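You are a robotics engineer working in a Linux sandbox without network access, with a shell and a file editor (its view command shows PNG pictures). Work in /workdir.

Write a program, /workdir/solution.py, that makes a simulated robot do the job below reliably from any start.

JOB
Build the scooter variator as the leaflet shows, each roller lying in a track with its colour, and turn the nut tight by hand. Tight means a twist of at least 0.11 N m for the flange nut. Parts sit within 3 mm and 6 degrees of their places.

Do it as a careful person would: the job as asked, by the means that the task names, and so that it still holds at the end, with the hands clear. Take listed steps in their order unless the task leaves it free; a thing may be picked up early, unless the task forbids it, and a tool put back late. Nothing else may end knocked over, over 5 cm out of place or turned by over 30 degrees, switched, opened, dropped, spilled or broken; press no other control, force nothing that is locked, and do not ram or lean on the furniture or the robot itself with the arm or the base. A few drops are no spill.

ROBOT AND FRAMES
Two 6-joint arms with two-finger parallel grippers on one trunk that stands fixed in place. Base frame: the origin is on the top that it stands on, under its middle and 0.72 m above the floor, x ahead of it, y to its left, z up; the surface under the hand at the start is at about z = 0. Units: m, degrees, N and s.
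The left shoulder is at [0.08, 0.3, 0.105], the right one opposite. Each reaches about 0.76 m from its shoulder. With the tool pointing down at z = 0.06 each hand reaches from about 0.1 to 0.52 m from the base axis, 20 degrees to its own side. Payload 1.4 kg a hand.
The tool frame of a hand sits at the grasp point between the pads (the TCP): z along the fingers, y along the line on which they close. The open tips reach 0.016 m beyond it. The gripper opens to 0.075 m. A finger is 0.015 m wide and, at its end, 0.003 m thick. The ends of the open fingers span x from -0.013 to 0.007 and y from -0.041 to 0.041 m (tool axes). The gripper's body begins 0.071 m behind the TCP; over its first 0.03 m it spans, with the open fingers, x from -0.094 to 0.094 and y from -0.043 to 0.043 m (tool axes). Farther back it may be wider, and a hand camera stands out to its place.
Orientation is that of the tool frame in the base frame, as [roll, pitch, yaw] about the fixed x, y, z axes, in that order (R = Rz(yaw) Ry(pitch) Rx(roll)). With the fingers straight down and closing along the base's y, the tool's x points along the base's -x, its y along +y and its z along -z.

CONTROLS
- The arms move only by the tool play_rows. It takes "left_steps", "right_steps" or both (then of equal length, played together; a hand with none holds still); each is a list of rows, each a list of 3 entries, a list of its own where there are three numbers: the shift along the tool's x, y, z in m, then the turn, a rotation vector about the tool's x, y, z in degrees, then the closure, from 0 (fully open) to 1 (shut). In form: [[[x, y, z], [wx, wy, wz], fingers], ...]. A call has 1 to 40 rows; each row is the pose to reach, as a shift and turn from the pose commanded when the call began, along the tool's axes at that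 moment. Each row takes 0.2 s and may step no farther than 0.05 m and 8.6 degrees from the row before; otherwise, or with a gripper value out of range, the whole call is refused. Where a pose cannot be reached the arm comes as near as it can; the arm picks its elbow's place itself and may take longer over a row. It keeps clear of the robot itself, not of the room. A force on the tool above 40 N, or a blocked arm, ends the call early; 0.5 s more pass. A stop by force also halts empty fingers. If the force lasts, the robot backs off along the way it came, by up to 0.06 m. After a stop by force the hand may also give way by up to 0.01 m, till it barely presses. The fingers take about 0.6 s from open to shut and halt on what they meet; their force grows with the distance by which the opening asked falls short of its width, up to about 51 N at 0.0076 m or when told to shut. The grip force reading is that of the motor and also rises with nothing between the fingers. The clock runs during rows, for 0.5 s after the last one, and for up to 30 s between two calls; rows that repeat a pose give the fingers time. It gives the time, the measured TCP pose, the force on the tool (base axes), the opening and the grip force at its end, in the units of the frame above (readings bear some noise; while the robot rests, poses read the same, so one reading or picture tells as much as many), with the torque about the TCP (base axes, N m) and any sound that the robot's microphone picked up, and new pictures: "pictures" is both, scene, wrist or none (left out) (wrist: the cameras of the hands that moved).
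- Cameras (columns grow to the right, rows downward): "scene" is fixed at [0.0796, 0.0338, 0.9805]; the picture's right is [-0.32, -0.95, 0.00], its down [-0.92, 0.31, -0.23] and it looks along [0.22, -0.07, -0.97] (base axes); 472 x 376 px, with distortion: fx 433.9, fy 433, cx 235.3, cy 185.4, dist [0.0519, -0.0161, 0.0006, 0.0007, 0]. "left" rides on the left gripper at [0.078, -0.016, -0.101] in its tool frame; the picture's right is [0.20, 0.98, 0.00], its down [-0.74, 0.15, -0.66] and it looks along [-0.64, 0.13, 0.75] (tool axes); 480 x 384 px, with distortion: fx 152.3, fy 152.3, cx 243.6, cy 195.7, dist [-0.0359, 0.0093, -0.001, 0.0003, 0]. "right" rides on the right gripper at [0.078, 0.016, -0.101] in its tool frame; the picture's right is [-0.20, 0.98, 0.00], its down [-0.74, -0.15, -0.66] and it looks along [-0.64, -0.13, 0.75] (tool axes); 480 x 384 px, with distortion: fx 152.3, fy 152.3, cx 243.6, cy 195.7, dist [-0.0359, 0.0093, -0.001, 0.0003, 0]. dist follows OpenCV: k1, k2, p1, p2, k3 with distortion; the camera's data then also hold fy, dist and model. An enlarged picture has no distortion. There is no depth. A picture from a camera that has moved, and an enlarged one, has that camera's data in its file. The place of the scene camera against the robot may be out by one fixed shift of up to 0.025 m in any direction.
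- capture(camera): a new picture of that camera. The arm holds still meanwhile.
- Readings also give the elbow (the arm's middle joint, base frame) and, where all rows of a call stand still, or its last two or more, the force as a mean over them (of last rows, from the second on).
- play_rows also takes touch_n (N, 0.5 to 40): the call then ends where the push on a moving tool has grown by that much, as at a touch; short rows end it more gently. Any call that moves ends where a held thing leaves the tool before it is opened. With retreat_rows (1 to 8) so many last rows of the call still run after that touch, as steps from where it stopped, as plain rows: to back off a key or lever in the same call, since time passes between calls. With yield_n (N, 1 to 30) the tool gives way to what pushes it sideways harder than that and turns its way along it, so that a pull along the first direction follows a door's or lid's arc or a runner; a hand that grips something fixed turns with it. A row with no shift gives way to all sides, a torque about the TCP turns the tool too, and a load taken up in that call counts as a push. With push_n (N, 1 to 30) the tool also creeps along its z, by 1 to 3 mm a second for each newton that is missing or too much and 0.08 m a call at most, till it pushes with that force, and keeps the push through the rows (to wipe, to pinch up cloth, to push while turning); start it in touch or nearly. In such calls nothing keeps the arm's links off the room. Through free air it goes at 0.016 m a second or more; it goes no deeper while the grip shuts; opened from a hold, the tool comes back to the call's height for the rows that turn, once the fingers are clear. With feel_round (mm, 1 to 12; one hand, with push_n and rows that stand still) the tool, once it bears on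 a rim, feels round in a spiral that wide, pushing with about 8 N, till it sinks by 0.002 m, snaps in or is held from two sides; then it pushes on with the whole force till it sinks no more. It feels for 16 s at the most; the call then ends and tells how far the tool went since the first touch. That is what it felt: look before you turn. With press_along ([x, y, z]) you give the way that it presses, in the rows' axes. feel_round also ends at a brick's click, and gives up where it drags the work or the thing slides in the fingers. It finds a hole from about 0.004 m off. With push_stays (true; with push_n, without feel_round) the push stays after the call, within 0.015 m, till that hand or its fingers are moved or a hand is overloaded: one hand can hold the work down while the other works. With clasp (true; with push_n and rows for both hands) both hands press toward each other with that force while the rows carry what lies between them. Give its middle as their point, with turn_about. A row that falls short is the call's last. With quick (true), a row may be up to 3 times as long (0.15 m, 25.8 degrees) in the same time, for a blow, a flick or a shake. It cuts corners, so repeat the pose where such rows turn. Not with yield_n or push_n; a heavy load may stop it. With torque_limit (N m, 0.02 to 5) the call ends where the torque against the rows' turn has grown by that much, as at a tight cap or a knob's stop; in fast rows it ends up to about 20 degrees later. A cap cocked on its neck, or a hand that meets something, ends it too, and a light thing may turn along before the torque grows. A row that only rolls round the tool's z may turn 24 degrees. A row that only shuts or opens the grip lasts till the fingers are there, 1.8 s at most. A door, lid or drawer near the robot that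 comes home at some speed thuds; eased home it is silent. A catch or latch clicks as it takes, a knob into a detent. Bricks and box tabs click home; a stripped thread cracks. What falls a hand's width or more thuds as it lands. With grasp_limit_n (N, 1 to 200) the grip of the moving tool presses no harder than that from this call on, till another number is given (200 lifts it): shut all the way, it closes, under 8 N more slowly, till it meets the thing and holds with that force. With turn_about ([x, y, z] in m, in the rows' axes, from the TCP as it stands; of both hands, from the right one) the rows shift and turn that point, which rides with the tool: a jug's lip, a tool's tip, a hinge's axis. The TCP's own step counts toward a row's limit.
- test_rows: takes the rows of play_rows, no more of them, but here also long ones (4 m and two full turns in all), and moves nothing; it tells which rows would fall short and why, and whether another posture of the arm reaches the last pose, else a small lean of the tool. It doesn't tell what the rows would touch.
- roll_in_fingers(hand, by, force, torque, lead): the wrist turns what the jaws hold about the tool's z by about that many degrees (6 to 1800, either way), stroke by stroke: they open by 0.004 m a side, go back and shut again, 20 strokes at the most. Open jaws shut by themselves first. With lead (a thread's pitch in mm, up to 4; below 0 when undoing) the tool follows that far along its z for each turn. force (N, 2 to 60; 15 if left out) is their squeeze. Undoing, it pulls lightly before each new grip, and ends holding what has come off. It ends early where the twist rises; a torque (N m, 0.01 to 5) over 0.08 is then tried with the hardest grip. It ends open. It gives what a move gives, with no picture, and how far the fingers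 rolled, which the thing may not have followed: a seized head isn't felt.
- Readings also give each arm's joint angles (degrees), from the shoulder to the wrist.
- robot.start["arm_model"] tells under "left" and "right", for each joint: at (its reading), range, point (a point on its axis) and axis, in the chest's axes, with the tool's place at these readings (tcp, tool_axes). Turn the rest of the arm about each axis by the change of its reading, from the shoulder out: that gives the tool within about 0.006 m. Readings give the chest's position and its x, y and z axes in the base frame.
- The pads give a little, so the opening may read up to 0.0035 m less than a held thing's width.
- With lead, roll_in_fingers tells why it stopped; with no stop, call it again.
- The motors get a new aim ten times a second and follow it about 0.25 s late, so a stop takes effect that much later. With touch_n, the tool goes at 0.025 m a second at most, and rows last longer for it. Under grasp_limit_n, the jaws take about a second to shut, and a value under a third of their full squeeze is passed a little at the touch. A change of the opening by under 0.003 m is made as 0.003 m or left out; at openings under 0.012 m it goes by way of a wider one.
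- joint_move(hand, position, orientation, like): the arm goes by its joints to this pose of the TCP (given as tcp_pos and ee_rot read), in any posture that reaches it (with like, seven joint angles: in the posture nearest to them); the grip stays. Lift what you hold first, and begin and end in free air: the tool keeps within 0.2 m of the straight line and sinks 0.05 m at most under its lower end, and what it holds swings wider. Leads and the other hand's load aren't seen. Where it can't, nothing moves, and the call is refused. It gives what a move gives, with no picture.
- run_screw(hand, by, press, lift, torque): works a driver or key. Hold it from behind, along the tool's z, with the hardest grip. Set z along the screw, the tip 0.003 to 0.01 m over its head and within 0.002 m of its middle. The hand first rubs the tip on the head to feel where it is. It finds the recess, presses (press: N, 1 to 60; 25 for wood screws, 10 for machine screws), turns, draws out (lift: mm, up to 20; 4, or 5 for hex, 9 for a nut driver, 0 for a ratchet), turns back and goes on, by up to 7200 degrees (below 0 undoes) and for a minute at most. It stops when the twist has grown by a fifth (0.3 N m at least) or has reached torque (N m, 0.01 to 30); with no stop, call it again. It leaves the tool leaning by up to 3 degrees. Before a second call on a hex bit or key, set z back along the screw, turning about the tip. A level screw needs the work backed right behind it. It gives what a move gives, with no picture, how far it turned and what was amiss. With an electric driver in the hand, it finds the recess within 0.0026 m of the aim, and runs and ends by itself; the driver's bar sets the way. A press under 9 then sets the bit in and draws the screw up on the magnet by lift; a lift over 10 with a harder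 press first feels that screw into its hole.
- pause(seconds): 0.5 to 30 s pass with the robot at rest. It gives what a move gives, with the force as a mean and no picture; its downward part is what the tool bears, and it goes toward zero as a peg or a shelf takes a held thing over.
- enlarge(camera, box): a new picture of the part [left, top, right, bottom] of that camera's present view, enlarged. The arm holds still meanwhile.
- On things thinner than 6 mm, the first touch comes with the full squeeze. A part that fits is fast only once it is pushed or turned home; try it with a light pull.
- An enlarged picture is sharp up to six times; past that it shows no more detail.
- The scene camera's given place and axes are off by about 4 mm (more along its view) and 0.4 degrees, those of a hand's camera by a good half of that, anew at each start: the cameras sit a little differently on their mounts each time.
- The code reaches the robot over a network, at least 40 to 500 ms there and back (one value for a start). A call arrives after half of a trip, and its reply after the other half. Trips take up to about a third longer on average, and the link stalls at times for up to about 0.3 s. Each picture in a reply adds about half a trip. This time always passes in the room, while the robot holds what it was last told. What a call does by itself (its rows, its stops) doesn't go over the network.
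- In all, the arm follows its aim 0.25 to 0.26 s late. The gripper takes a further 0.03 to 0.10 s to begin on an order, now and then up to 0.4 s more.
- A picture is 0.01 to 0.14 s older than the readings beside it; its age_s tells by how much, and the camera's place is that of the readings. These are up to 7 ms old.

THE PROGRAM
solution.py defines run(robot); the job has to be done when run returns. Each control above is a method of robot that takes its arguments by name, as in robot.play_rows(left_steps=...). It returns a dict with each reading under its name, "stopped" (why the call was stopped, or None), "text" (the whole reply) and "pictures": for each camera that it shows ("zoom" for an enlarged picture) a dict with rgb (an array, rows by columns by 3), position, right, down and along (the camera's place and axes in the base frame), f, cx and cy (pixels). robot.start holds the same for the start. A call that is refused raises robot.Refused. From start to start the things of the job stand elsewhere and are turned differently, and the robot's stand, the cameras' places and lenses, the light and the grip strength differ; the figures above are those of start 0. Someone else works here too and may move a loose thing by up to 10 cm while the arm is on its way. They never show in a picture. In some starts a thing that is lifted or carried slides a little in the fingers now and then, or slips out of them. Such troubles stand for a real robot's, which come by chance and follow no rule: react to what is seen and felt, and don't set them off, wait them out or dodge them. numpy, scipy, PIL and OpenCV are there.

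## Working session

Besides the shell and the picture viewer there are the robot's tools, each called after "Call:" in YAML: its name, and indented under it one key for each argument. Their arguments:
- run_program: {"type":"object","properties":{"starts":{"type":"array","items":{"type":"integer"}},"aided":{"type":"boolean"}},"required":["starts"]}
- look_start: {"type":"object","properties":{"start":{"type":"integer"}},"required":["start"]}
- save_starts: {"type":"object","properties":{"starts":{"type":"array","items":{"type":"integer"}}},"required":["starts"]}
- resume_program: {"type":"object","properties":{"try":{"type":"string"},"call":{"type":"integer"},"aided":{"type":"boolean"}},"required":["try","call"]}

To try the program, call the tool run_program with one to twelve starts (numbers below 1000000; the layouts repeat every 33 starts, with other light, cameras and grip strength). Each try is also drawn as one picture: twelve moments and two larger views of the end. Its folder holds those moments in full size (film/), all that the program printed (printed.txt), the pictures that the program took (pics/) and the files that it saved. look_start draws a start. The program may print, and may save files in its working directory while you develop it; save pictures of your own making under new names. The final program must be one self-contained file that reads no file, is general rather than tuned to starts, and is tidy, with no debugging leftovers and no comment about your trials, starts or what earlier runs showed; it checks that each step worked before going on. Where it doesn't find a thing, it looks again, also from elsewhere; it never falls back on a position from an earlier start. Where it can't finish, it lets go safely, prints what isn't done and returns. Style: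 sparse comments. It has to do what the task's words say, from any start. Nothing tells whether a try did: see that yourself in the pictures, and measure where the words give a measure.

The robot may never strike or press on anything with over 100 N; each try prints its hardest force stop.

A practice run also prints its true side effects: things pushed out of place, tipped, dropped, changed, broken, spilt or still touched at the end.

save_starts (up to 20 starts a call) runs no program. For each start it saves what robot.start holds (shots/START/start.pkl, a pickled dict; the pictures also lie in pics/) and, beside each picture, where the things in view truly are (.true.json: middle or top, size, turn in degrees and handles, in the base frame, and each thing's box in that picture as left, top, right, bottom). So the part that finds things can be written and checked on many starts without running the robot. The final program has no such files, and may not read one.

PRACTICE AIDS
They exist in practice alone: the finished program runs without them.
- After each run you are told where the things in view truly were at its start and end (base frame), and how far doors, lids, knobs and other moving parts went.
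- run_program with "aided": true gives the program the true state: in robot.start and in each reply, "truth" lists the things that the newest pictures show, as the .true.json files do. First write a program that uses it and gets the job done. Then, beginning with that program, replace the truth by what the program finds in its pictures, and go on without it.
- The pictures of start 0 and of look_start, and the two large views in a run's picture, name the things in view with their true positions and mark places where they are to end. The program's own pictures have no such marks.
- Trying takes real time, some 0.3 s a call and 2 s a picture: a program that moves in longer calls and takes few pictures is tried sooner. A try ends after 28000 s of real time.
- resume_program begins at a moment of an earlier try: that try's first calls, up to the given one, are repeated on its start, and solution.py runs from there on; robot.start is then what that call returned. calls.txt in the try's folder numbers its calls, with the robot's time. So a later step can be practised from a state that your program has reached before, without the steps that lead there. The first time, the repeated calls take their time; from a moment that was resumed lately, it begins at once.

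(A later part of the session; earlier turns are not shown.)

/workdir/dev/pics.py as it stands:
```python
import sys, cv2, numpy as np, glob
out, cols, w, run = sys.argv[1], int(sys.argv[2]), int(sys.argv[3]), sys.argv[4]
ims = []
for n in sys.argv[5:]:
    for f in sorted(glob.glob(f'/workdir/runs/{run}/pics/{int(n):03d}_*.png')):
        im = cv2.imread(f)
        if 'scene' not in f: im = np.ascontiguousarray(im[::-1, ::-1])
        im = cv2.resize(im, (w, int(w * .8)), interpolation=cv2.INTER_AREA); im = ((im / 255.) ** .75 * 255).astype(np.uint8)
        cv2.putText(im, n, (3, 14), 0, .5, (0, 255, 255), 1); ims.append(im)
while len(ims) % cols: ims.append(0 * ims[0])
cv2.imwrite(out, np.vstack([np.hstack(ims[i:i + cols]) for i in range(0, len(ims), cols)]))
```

```bash
cd /workdir && cat dev/overfix.py; for a in "607 0.245 0.1" "608 0.295 0.2" "611 0.295 0.0" "614 0.295 0.0" "618 0.245 0.1"; do set -- $a; echo $1; python dev/overfix.py view/h$1.png 075_start$1 $2 $3 0 1 1; done
```

```text
"""Sheet of the zoomed pictures whose camera looks at the fixture: python dev/overfix.py OUT RUN cx cy first last step"""
import sys, json, glob, cv2, numpy as np
out, run = sys.argv[1:3]
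c = np.array([float(sys.argv[3]), float(sys.argv[4]), 0.055])
rows = []
for f in sorted(glob.glob(f'/workdir/runs/{run}/pics/*.json')):
    if 'true' in f: continue
    d = json.load(open(f))
    if 'position' not in d: continue
    R = np.array([d['right'], d['down'], d['along']]); p = R @ (c - np.array(d['position']))
    if p[2] <= 0.05 or p[2] > 0.35: continue
    im = cv2.imread(f[:-5] + '.png'); h, w = im.shape[:2]
    u, v = p[:2] / p[2] * d['f'] + [d['cx'], d['cy']]
    r = 0.056 / p[2] * d['f']
    if abs(u - w / 2) < 0.15 * w and abs(v - h / 2) < 0.2 * h and 0.2 * h < r < 0.6 * h:
        rows.append((f.split('/')[-1][:3], im))
print(len(rows), [n for n, _ in rows])
ims = []
for n, im in rows[int(sys.argv[5]):int(sys.argv[6]):int(sys.argv[7])]:
    im = np.ascontiguousarray(im[::-1, ::-1]); im = cv2.resize(im, (400, 320), interpolation=cv2.INTER_AREA)
    im = ((im / 255.) ** .75 * 255).astype(np.uint8); cv2.putText(im, n, (3, 14), 0, .5, (0, 255, 255), 1); ims.append(im)
while len(ims) % 4: ims.append(0 * ims[0])
cv2.imwrite(out, np.vstack([np.hstack(ims[i:i + 4]) for i in range(0, len(ims), 4)]))
607
80 ['032', '036', '039', '041', '044', '047', '049', '059', '062', '064', '120', '127', '131', '155', '178', '185', '193', '214', '221', '241', '247', '272', '284', '289', '300', '321', '325', '330', '344', '369', '380', '388', '410', '419', '429', '451', '452', '457', '458', '468', '469', '478', '479', '508', '509', '530', '538', '559', '581', '589', '611', '634', '639', '663', '684', '687', '711', '734', '747', '762', '765', '769', '777', '785', '794', '801', '809', '817', '824', '831', '839', '847', '855', '863', '871', '879', '887', '894', '903', '918']
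608
68 ['040', '043', '045', '048', '050', '059', '071', '135', '144', '169', '192', '196', '210', '232', '236', '245', '267', '270', '279', '303', '314', '322', '343', '346', '356', '378', '385', '390', '400', '444', '452', '460', '490', '516', '520', '544', '564', '570', '593', '614', '618', '641', '662', '666', '686', '707', '713', '728', '730', '734', '742', '750', '758', '767', '775', '785', '793', '802', '810', '818', '834', '843', '855', '865', '873', '882', '891', '905']
611
72 ['036', '058', '061', '063', '066', '068', '071', '100', '101', '102', '103', '104', '115', '127', '153', '178', '186', '194', '202', '225', '231', '240', '264', '283', '290', '298', '319', '334', '342', '364', '372', '377', '386', '431', '438', '448', '551', '562', '569', '594', '618', '623', '646', '668', '676', '680', '688', '717', '741', '747', '770', '792', '801', '823', '843', '860', '877', '879', '884', '893', '904', '912', '919', '927', '936', '946', '957', '965', '973', '981', '988', '998']
614
70 ['037', '040', '045', '047', '059', '062', '069', '072', '114', '127', '151', '177', '188', '214', '236', '241', '250', '273', '280', '285', '295', '319', '325', '331', '340', '364', '373', '381', '404', '407', '415', '445', '452', '481', '482', '502', '511', '534', '558', '561', '583', '637', '641', '661', '683', '687', '709', '729', '736', '754', '756', '761', '769', '777', '786', '794', '801', '810', '820', '828', '838', '847', '856', '864', '872', '881', '889', '898', '907', '921']
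618
71 ['058', '061', '064', '066', '069', '080', '083', '085', '139', '144', '168', '191', '205', '218', '242', '251', '270', '294', '298', '304', '314', '336', '340', '349', '371', '378', '386', '409', '413', '422', '444', '449', '476', '480', '481', '503', '507', '531', '554', '564', '589', '610', '615', '638', '660', '665', '685', '707', '711', '718', '736', '738', '742', '750', '759', '766', '775', '784', '792', '799', '808', '816', '824', '833', '842', '850', '858', '865', '872', '880', '895']
```

```bash
cd /workdir && python dev/pics.py view/a1.png 5 360 075_start607 388 410 419 429 451 && python dev/pics.py view/a2.png 5 360 075_start608 144 169 385 390 400 && python dev/pics.py view/a3.png 5 360 075_start611 386 431 438 448 551 && python dev/pics.py view/a4.png 5 360 075_start614 404 407 415 445 452 && python dev/pics.py view/a5.png 5 360 075_start618 386 409 413 422 444 && python -c "
import cv2,numpy as np
cv2.imwrite('view/z.png',np.vstack([cv2.imread(f'view/a{i}.png') for i in range(1,6)]))"
```

```text
(no output)
```

View /workdir/view/z.png

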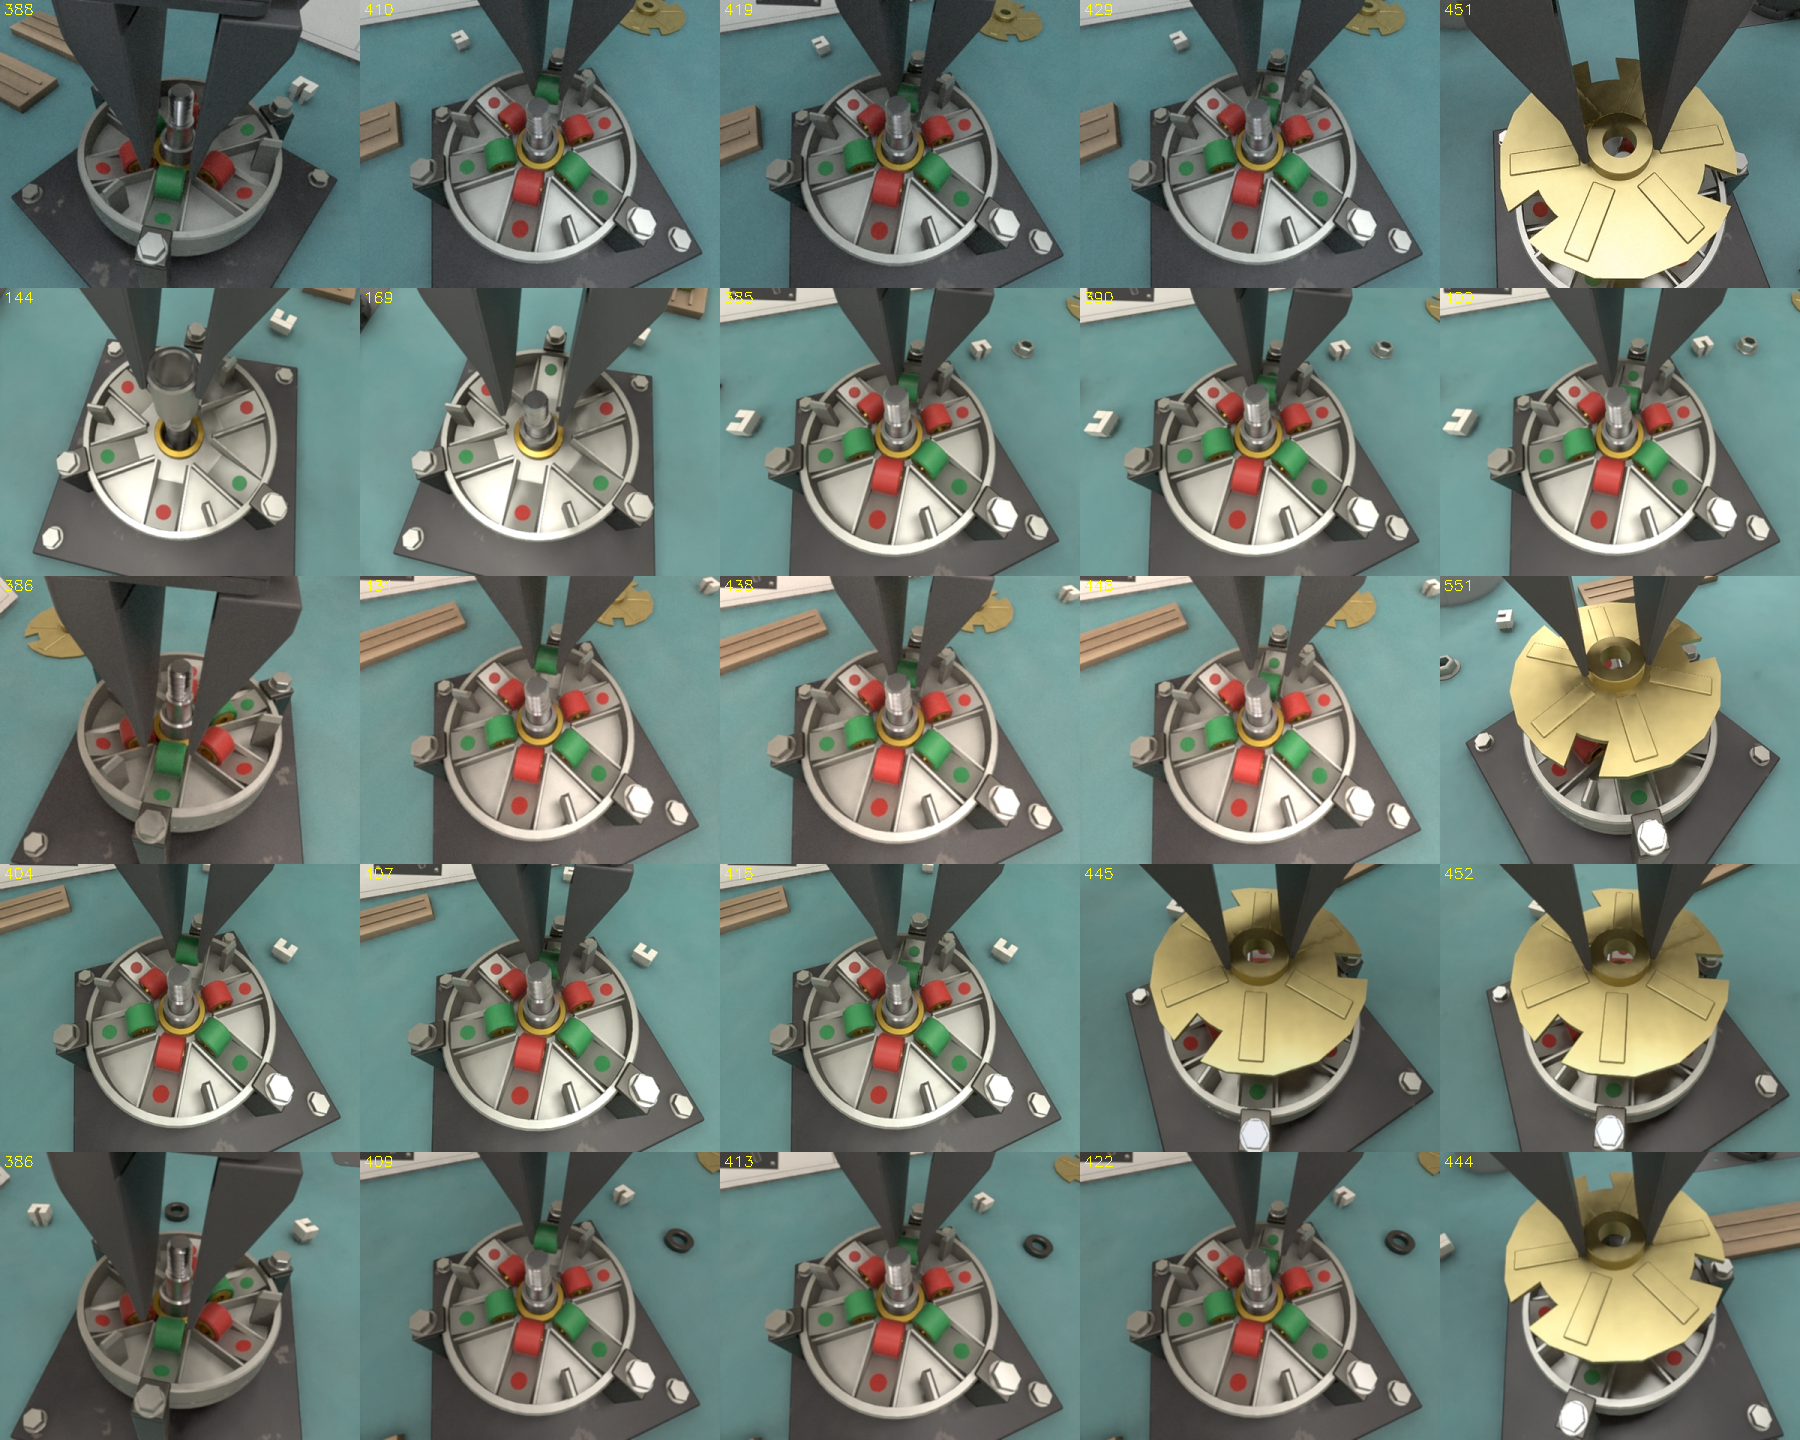

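```bash
cd /workdir && ls runs/075_start611/pics | grep png | cut -c1-12 | awk -F_ '$1+0>=386 && $1+0<=552 && length($1)==3' | tr '\n' ' '; echo; ls runs/075_start608/pics | grep png | awk -F_ '$1+0>=400 && $1+0<=445 && length($1)==3' | tr '\n' ' '; grep -n "don't get down" -B42 -A25 src/60_handle.py
```

```text
386_zoom.png 387_zoom.png 393_zoom.png 395_zoom.png 409_scene.pn 412_zoom.png 414_zoom.png 425_zoom.png 427_zoom.png 430_zoom.png 431_zoom.png 437_zoom.png 438_zoom.png 448_zoom.png 449_zoom.png 455_zoom.png 457_zoom.png 466_zoom.png 468_zoom.png 475_scene.pn 476_zoom.png 479_zoom.png 481_zoom.png 492_scene.pn 495_zoom.png 497_zoom.png 507_scene.pn 510_zoom.png 512_zoom.png 524_scene.pn 527_zoom.png 529_zoom.png 532_zoom.png 534_zoom.png 546_zoom.png 548_zoom.png 550_zoom.png 551_zoom.png 
400_zoom.png 401_zoom.png 404_zoom.png 406_zoom.png 418_zoom.png 424_scene.png 425_zoom.png 428_zoom.png 430_zoom.png 438_zoom.png 441_zoom.png 443_zoom.png 444_zoom.png 35-    def sight_part(self, arm, part):
36-        """Looks at a loose part from close by and corrects its pose. Tells whether it lies as was thought."""
37-        kind, spot = part.kind, part.middle()
38-        picture, reach = arm.zoom(spot, kind.radius + 0.02), 0.008 + kind.radius / 2
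39-        near = shift(*spot) @ turn(Z, [0] if kind.axis[2] else [-8, 0, 8]) @ shift(*-spot) @ part.pose
40-        lies = self.lying_at(arm, spot, kind, [0, GROOVE] if kind in ROLLERS else [0])
41-        fits = []
42-        for groups, free, credit in ([near], False, 1), (lies, False, 0.85), ([near] + lies, True, 0.7):
43-            if not free or all(fit.share < 0.72 for _, fit in fits):
44-                fit = arm.locate(picture, kind.shape, groups, reach, free=free)
45-                # The sleeve mirrors the table, so that its sides may not show.
46-                least = 0.4 if kind is SLEEVE and credit == 1 else 0.55
47-                if fit and fit.share > least and shows_colour(picture, kind, fit.pose):
48-                    fits.append((credit * fit.merit, fit))
49-        dbg('table', kind.name, *['%.2f/%d' % (f.share, m) for m, f in fits])
50-        if not fits:
51-            self.room.loose.remove(part)
52-            self.absent.append(part)
53-            raise Setback(f"the {kind.name} is not where it was")
54-        fit = max(fits, key=lambda f: f[0])[1]
55-        dbg('   moved', mmdeg(between(part.pose, fit.place)), 'contrast %.2f' % picture.contrast(kind.shape, fit.pose), 'tilt', kind.tilt(fit.place).round(), apply(fit.place, kind.middle) * 1e3)
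56-        step, part.pose = between(part.pose, fit.place), fit.place
57-        self.room.strips = [strip for strip in self.room.strips if strip.distance(part.middle()) > 0]
58-        return norm(step[3:]) < 25 * DEG
59-
60-    def pick(self, way):
61-        """Lifts the part; gives False if it turns out to call for another grasp."""
62-        arm, part, hold, kind = way.arm, way.part, way.hold, way.part.kind
63-        arm.grip(way.width + PLAY)
64-        self.travel(arm, arm.linkage().joints(hover(part.pose @ hold)))
65-        for _ in range(2):
66-            if not self.sight_part(arm, part):
67-                return False
68-            tool = part.pose @ hold
69-            if np.isinf(self.table_costs(arm, tool[None], way.width, part)[0]):
70-                return False
71-            above = shift(z=part.heights().max() + 0.005 - apply(tool, TIP)[2]) @ tool
72-            arm.glide(above)
73-        arm.settle(above, TIP, 1 * MM)
74-        short = arm.lower(tool, TIP, 4 * MM)
75-        dbg('pick', kind.name, arm.name, 'short %.1f' % (short * 1e3), mmdeg(between(tool, arm.tool())))
76-        if short > 3 * MM:
77:            raise Setback(f"the fingers don't get down to the {kind.name}")
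78-        if short < -1.5 * MM:
79-            arm.settle(tool, TIP, 1.5 * MM)
80-        arm.width = way.width
81-        arm.grip(way.width - 0.009)
82-        arm.play([arm.aim] * 2)
83-        if abs(arm.opening - way.width + 0.001) > 0.003:
84-            dbg('opening', arm.opening)
85-            raise Setback(f"the fingers missed the {kind.name}")
86-        self.room.loose.remove(part)
87-        arm.grasped = inverse(hold @ motion(between(tool, arm.tool()) * [1, 0, 1, 0, 1, 0]))
88-        arm.load, arm.depth_bias = Part(kind, arm.grasped), None
89-        self.sight_load(arm)
90-        on_shaft = norm((part.middle() - self.fixture()[:3, 3])[:2]) < 0.008
91-        tool = shift(z=on_shaft * max(0, SHAFT_TOP - part.heights().min())) @ tool
92-        arm.glide(shift(z=LIFT) @ tool, hover(tool))
93-        self.sight_load(arm)
94-        return True
95-
96-    def fit_load(self, arm, covariance):
97-        """The fit of the held part in a new picture; None where the fixture hides too much of it."""
98-        kind, tool = arm.load.kind, inverse(arm.linkage().mount)
99-        picture = arm.zoom(apply(arm.tool() @ arm.load.pose, kind.middle), kind.radius + 0.008)
100-        blockers, expected = arm.blockers()[:1], tool @ arm.load.pose
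101-        whole = len(picture.outline(kind.shape, expected, blockers)[0])
102-        blockers.append((FIXTURE, inverse(arm.camera()) @ self.fixture(), 1 * MM))
```

```bash
cd /workdir && python dev/pics.py view/z.png 6 300 075_start611 393 395 412 414 425 427 455 457 466 468 475 476 479 481 495 497 510 512 524 527 529 532 534 546
```

```text
(no output)
```

View /workdir/view/z.png

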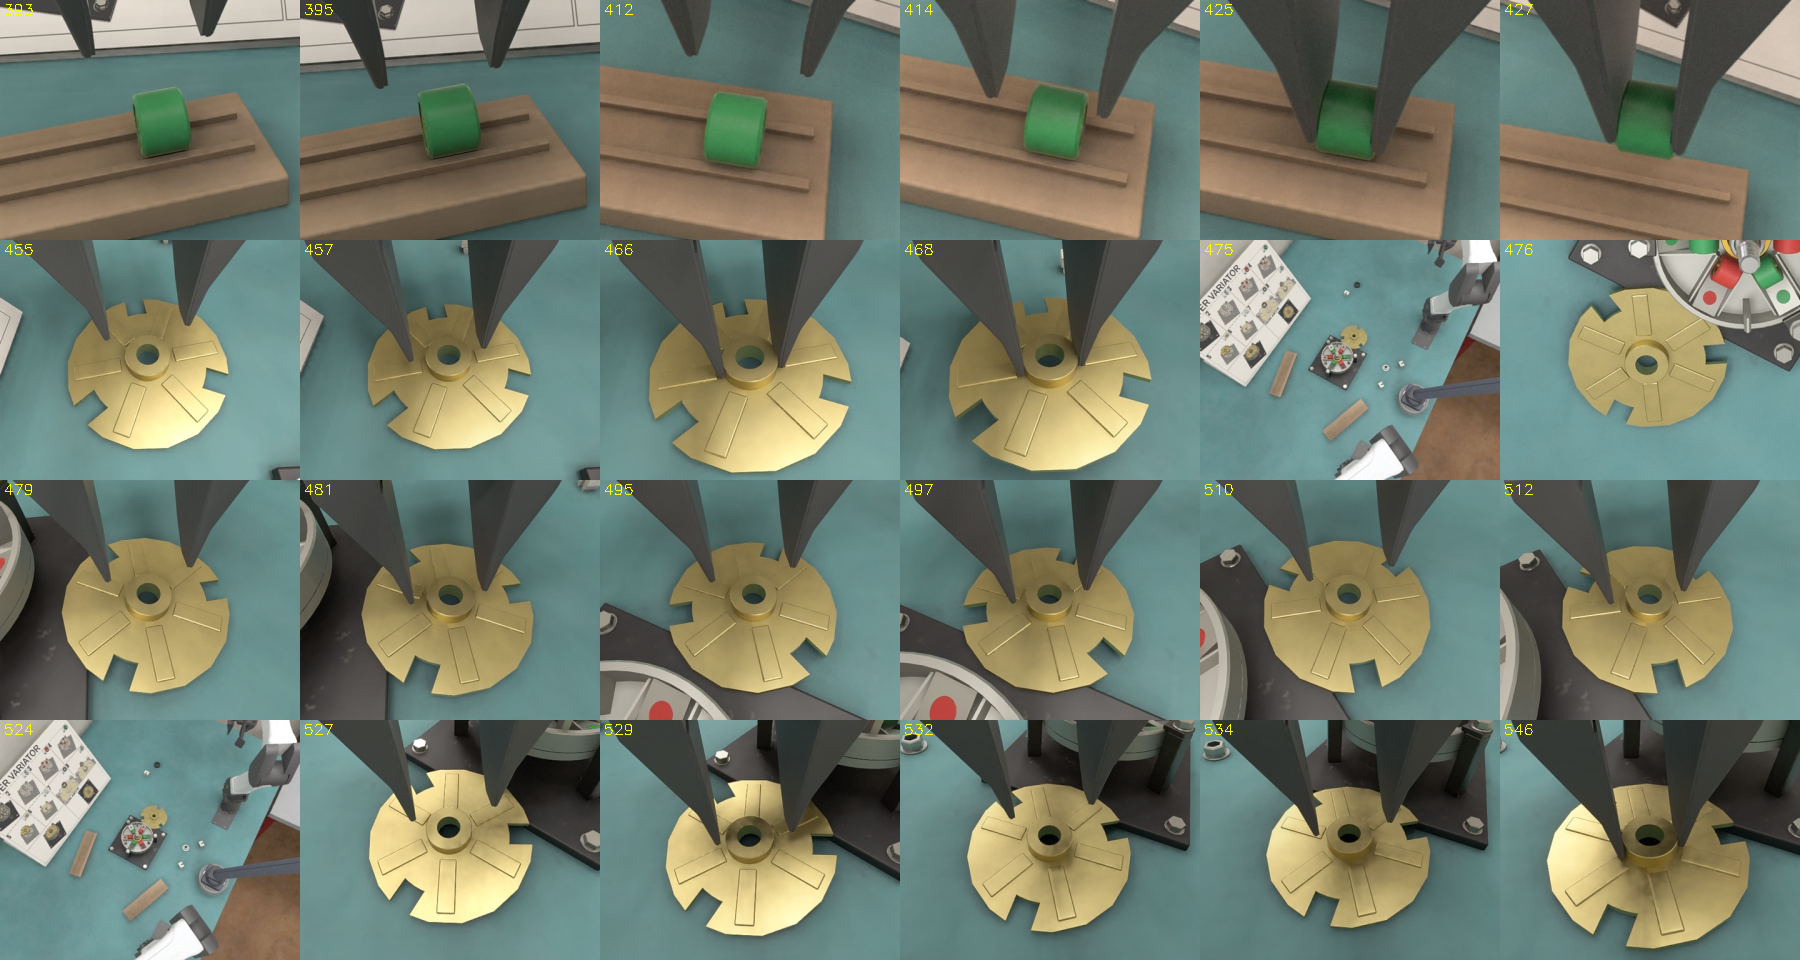

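```bash
cd /workdir && sed -n 130,330p src/70_job.py
```

```text
    def sight_seated(self, arm, kind, seat):
        """The fixture's pose as the camera shows it, and the pose in it of the part at its seat or over it."""
        fixture = self.look_at_fixture(arm)
        seen = inverse(arm.camera()) @ fixture
        blockers = arm.blockers() + [(FIXTURE, seen, 0.3 * MM)] + self.built_blockers(seen, but=NUT)
        picture = arm.zoom(apply(fixture @ seat, kind.middle * (0.8 if kind is NUT else 2)), kind.radius + 0.012)
        if kind in ROLLERS:
            starts, doubt = seat @ pose(at=[(x * MM, 0, 0) for x in (-2, 0, 2)]), spread([2, 0.7, 0.5], 3)
        else:
            heights = pose(at=np.arange(-9 if kind is NUT else -3, 16, 1.5)[:, None] * MM * Z)
            starts = flat(heights[:, None] @ seat @ (kind.lies[0] if kind in (PLATE, NUT) else pose()))
            doubt = spread([0.4, 0.4, 2.5], [2, 2, 6])
        found = search(picture, kind.shape, seen @ starts, 0.001, blockers)[:3]
        fits = [Fit([picture], kind.shape, T, T, doubt, blockers) for _, _, T in found]
        fit = max(fits, key=lambda f: f.merit, default=None)
        if fit: dbg('seated', kind.name, round(fit.share, 2), fit.count, mmdeg(between(seat, inverse(seen) @ fit.pose)), (inverse(seen) @ fit.pose)[:3, 3] * 1e3, 'tilt %.1f' % kind.tilt(inverse(seen) @ fit.pose))
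        # The bare shaft has some of the sleeve's edges.
        if not (fit and fit.share > (0.68 if kind is SLEEVE else 0.55) and shows_colour(picture, kind, fit.pose)):
            raise Setback(f"the {kind.name} doesn't show in its seat")
        return fixture, inverse(seen) @ fit.pose

    def overlook(self, count):
        """Gives the active hand's camera, then brings one after another to a new view of the fixture."""
        middle = apply(self.fixture(), 0.055 * Z)
        taken = [self.active.camera()[:3, 3]]
        if norm((apply(self.active.tool(), TIP) - middle)[:2]) < 0.06:
            yield self.active
        for _ in range(count):
            views = [(eye, q) for eye in self.arms for q in self.viewpoints(eye, middle, [0.2, 0.24], -0.45)]
            if not views:
                return
            places = np.array([(eye.linkage().tool(q) @ eye.mount)[:3, 3] for eye, q in views])
            novelty = norm(places[:, None] - taken).min(1).clip(0, 0.15)
            best = (novelty - np.abs(norm((places - middle)[:, :2]) - 0.1)).argmax()
            taken.append(places[best])
            if self.reached(*views[best]):
                yield self.active

    def inspect(self, kind, seats):
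        """Notes a part that shows at one of these seats: as built if some view has it home, else as loose."""
        astray = []
        for eye in self.overlook(3):
            for seat in seats:
                with suppress(Setback):
                    fixture, T = self.sight_seated(eye, kind, seat)
                    off = T[:3, 3] - seat[:3, 3]
                    own = norm(self.seats(kind)[:, :3, 3] - seat[:3, 3]).min() < 1 * MM
                    down = off[2] < (4 if kind is NUT else 2.2) * MM
                    if own and down and norm(off[:2]) < 4 * MM and kind.tilt(T) < 6:
                        self.room.built.append(Part(kind, seat))
                        return True
                    dbg('NOT HOME')
                    astray.append(Part(kind, fixture @ T))
        self.room.loose += astray[:1]
        return bool(astray)

    def rummage(self, kind):
        """Notes a part that has fallen onto the work or the base plate, if several views agree on how it lies."""
        views = []
        for eye in self.overlook(4):
            with suppress(Setback):
                fixture = self.look_at_fixture(eye)
                picture = eye.zoom(apply(fixture, 0.04 * Z), 0.1)
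                views.append(View(picture, inverse(eye.camera()) @ fixture, eye.blockers()))
        if len(views) < 2:
            return
        top = PLATE_TOP if any(part.kind is PLATE for part in self.room.built) else RIB_TOP
        spots, steps, found = lattice(2, 0.034), lattice(8, 0.002), []
        spots[:, 2] = np.where(norm(spots) < 0.06, top, BASE_TOP)
        solids = self.room.things(loose=False)
        for T in flat(pose(at=spots)[:, None] @ np.concatenate(kind.lies)):
            scores = sum(view.support(kind.shape, T, steps) for view in views)
            T = shift(*steps[scores.argmax()]) @ T
            points = apply(self.fixture() @ T, kind.shape.points)
            if min(solid.distance(points).min() for solid in solids) > -0.004:
                found.append((scores.max(), T))
        blockers = [(FIXTURE, pose(), -1 * MM)] + self.built_blockers(pose())
        found.sort(key=lambda f: -f[0])
        fits = [Fit(views, kind.shape, T, T, spread(3, 10), blockers) for _, T in found[:12]]
        fit = max(fits, key=lambda fit: fit.merit, default=None)
        dbg('rummage', '%.2f' % fit.share, fit.count, apply(self.fixture() @ fit.pose, kind.middle) * 1e3, kind.tilt(fit.pose))
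        if fit and fit.share > 0.47:
            self.room.loose.append(Part(kind, self.fixture() @ fit.pose))

    def install(self, kind):
        """Takes a part one step on: to its seat, or to where it can be taken better."""
        way = self.plan(kind)
        if not self.pick(way):
            return
        checkpoint(self)
        if way.stop is not None:
            return self.set_down(way.arm, way.stop)
        seat = self.insert(way.arm)
        self.release(way.arm, min(kind.rise, 0.03))
        if not self.inspect(kind, [seat]):
            raise Setback(f"the {kind.name} doesn't show in its seat")

    def choose_stroke(self, height, yaw):
        """The arm, its grasp with the nut at yaw 0, and the yaws at which a stroke begins and ends."""
        options, holds = [], NUT.grips[0].holds[::6]
        for sweep in 120, 60:
            yaws = yaw + np.arange(0, 360, 60)[:, None] - np.arange(-5, sweep + 6, (sweep + 10) / 4)
            tools = self.fixture() @ shift(z=height) @ turn(Z, yaws)[:, :, None] @ holds
            for arm in self.arms:
                costs = self.room.costs(arm, tools, 0.03, 0.015, skip=self.room.built[-1]) + lean(tools) / 25
                costs = costs.max(1) + 120 / sweep
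                i, j = np.unravel_index(costs.argmin(), costs.shape)
                options.append((costs.min(), arm, holds[j], yaw + 60 * i, yaw + 60 * i - sweep))
        best = min(options, key=lambda option: option[0])
        dbg('stroke', [round(o[0], 1) for o in options], best[1].name, lean(best[2]), best[3:])
        if np.isinf(best[0]):
            raise Trouble("no arm has room to turn the nut")
        return best[1:]

    def sight_nut(self, arm):
        fixture, T = self.sight_seated(arm, NUT, SEATS[NUT][0])
        return fixture, T[2, 3], heading(T[:3, 0])

    def tighten(self):
        fixture, height, yaw = self.sight_nut(self.active)
        arm, hold, begin, end = self.choose_stroke(height, yaw)

        def postures(yaws, lift=0.0):
            return arm.linkage().joints(fixture @ shift(z=height + lift) @ turn(Z, yaws) @ hold)

        arm.grip(0.03)
        self.travel(arm, postures(begin, 0.015))
        at, snug = begin, False
        for _ in range(60):
            fixture, height, yaw = self.sight_nut(arm)
            if snug and height < NUT_HOME:
                return arm.glide(shift(z=0.015) @ arm.tool())
            yaw = begin + wrap(yaw - begin, 60)
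            if leeway(postures(yaw)) < 0:
                yaw -= 60
            arm.play(postures(np.linspace(at, yaw, 9)[1:], 1 * MM))
            arm.settle(arm.linkage().tool(postures(yaw)), TIP, 0.8 * MM)
            arm.grip(0.006)
            reply = arm.play(postures(np.linspace(yaw, end, 31)[1:], -3 * MM), torque_limit=0.25)
            at = yaw + wrap(heading((inverse(fixture) @ arm.tool() @ inverse(hold))[:3, 0]) - yaw + 60) - 60
            dbg('stroke', arm.opening, arm.twist, at, end)
            if reply["stopped"]:
                for extra in np.arange(2, 25, 1.5):
                    arm.play([postures(at - extra)] * 2)
                    dbg('twist', extra, arm.twist, arm.q[5], arm.aim[5] - arm.q[5])
                    snug = arm.twist > 0.35
                    if snug:
                        break
            arm.glide(shift(z=1 * MM) @ arm.tool())
            arm.grip(0.03)
        raise Trouble("the nut doesn't get tight")

    def recover(self):
        """Empties the hands and finds out anew where everything is."""
        self.room.failures.append(self.goal)
        for arm in self.arms:
            self.let_go(arm)
        if self.next_kind() is None:
            self.room.built.pop()
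        kind = self.next_kind()
        self.room.loose = [part for part in self.room.loose if not self.in_fixture(part)]
        self.look_over()
        if kind in self.missing():
            self.inspect(kind, self.vacant(kind, TRACK_SEATS if kind in ROLLERS else SEATS[kind]))
        if self.next_kind() in self.missing():
            self.rummage(self.next_kind())
        if self.next_kind() in self.missing():
            self.look_further()

    def build(self):
        unsure, setbacks = False, 0
        for _ in range(120):
            try:
                if unsure:
                    self.recover()
                unsure, kind = False, self.next_kind()
                checkpoint(self)
                if kind is None:
                    return self.tighten()
                self.install(kind)
            except Setback as setback:
                print("Setback:", setback)
                dbg('SETBACK', setback, 'call', NCALL[0], 'tip', apply(self.active.tool(), TIP) * 1e3, 'fixture', self.fixture()[:2, 3] * 1e3)
                unsure, setbacks = True, setbacks + 1
                if setbacks > 25:
                    raise
        raise Trouble("the parts keep lying wrong")

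    def undone(self):
        built = [part.kind for part in self.room.built]
        left = {kind.name: count - built.count(kind) for kind, count in STOCK.items()}
        return [f"fit {count} x {name}" for name, count in left.items() if count] + ["tighten the nut"]

    def withdraw(self):
        """Leaves the hands empty and clear of the work."""
        for step in self.let_go, self.let_go, self.let_go, self.park:
            for arm in self.arms:
                try:
                    step(arm)
                except (Trouble, arm.robot.Refused) as trouble:
```

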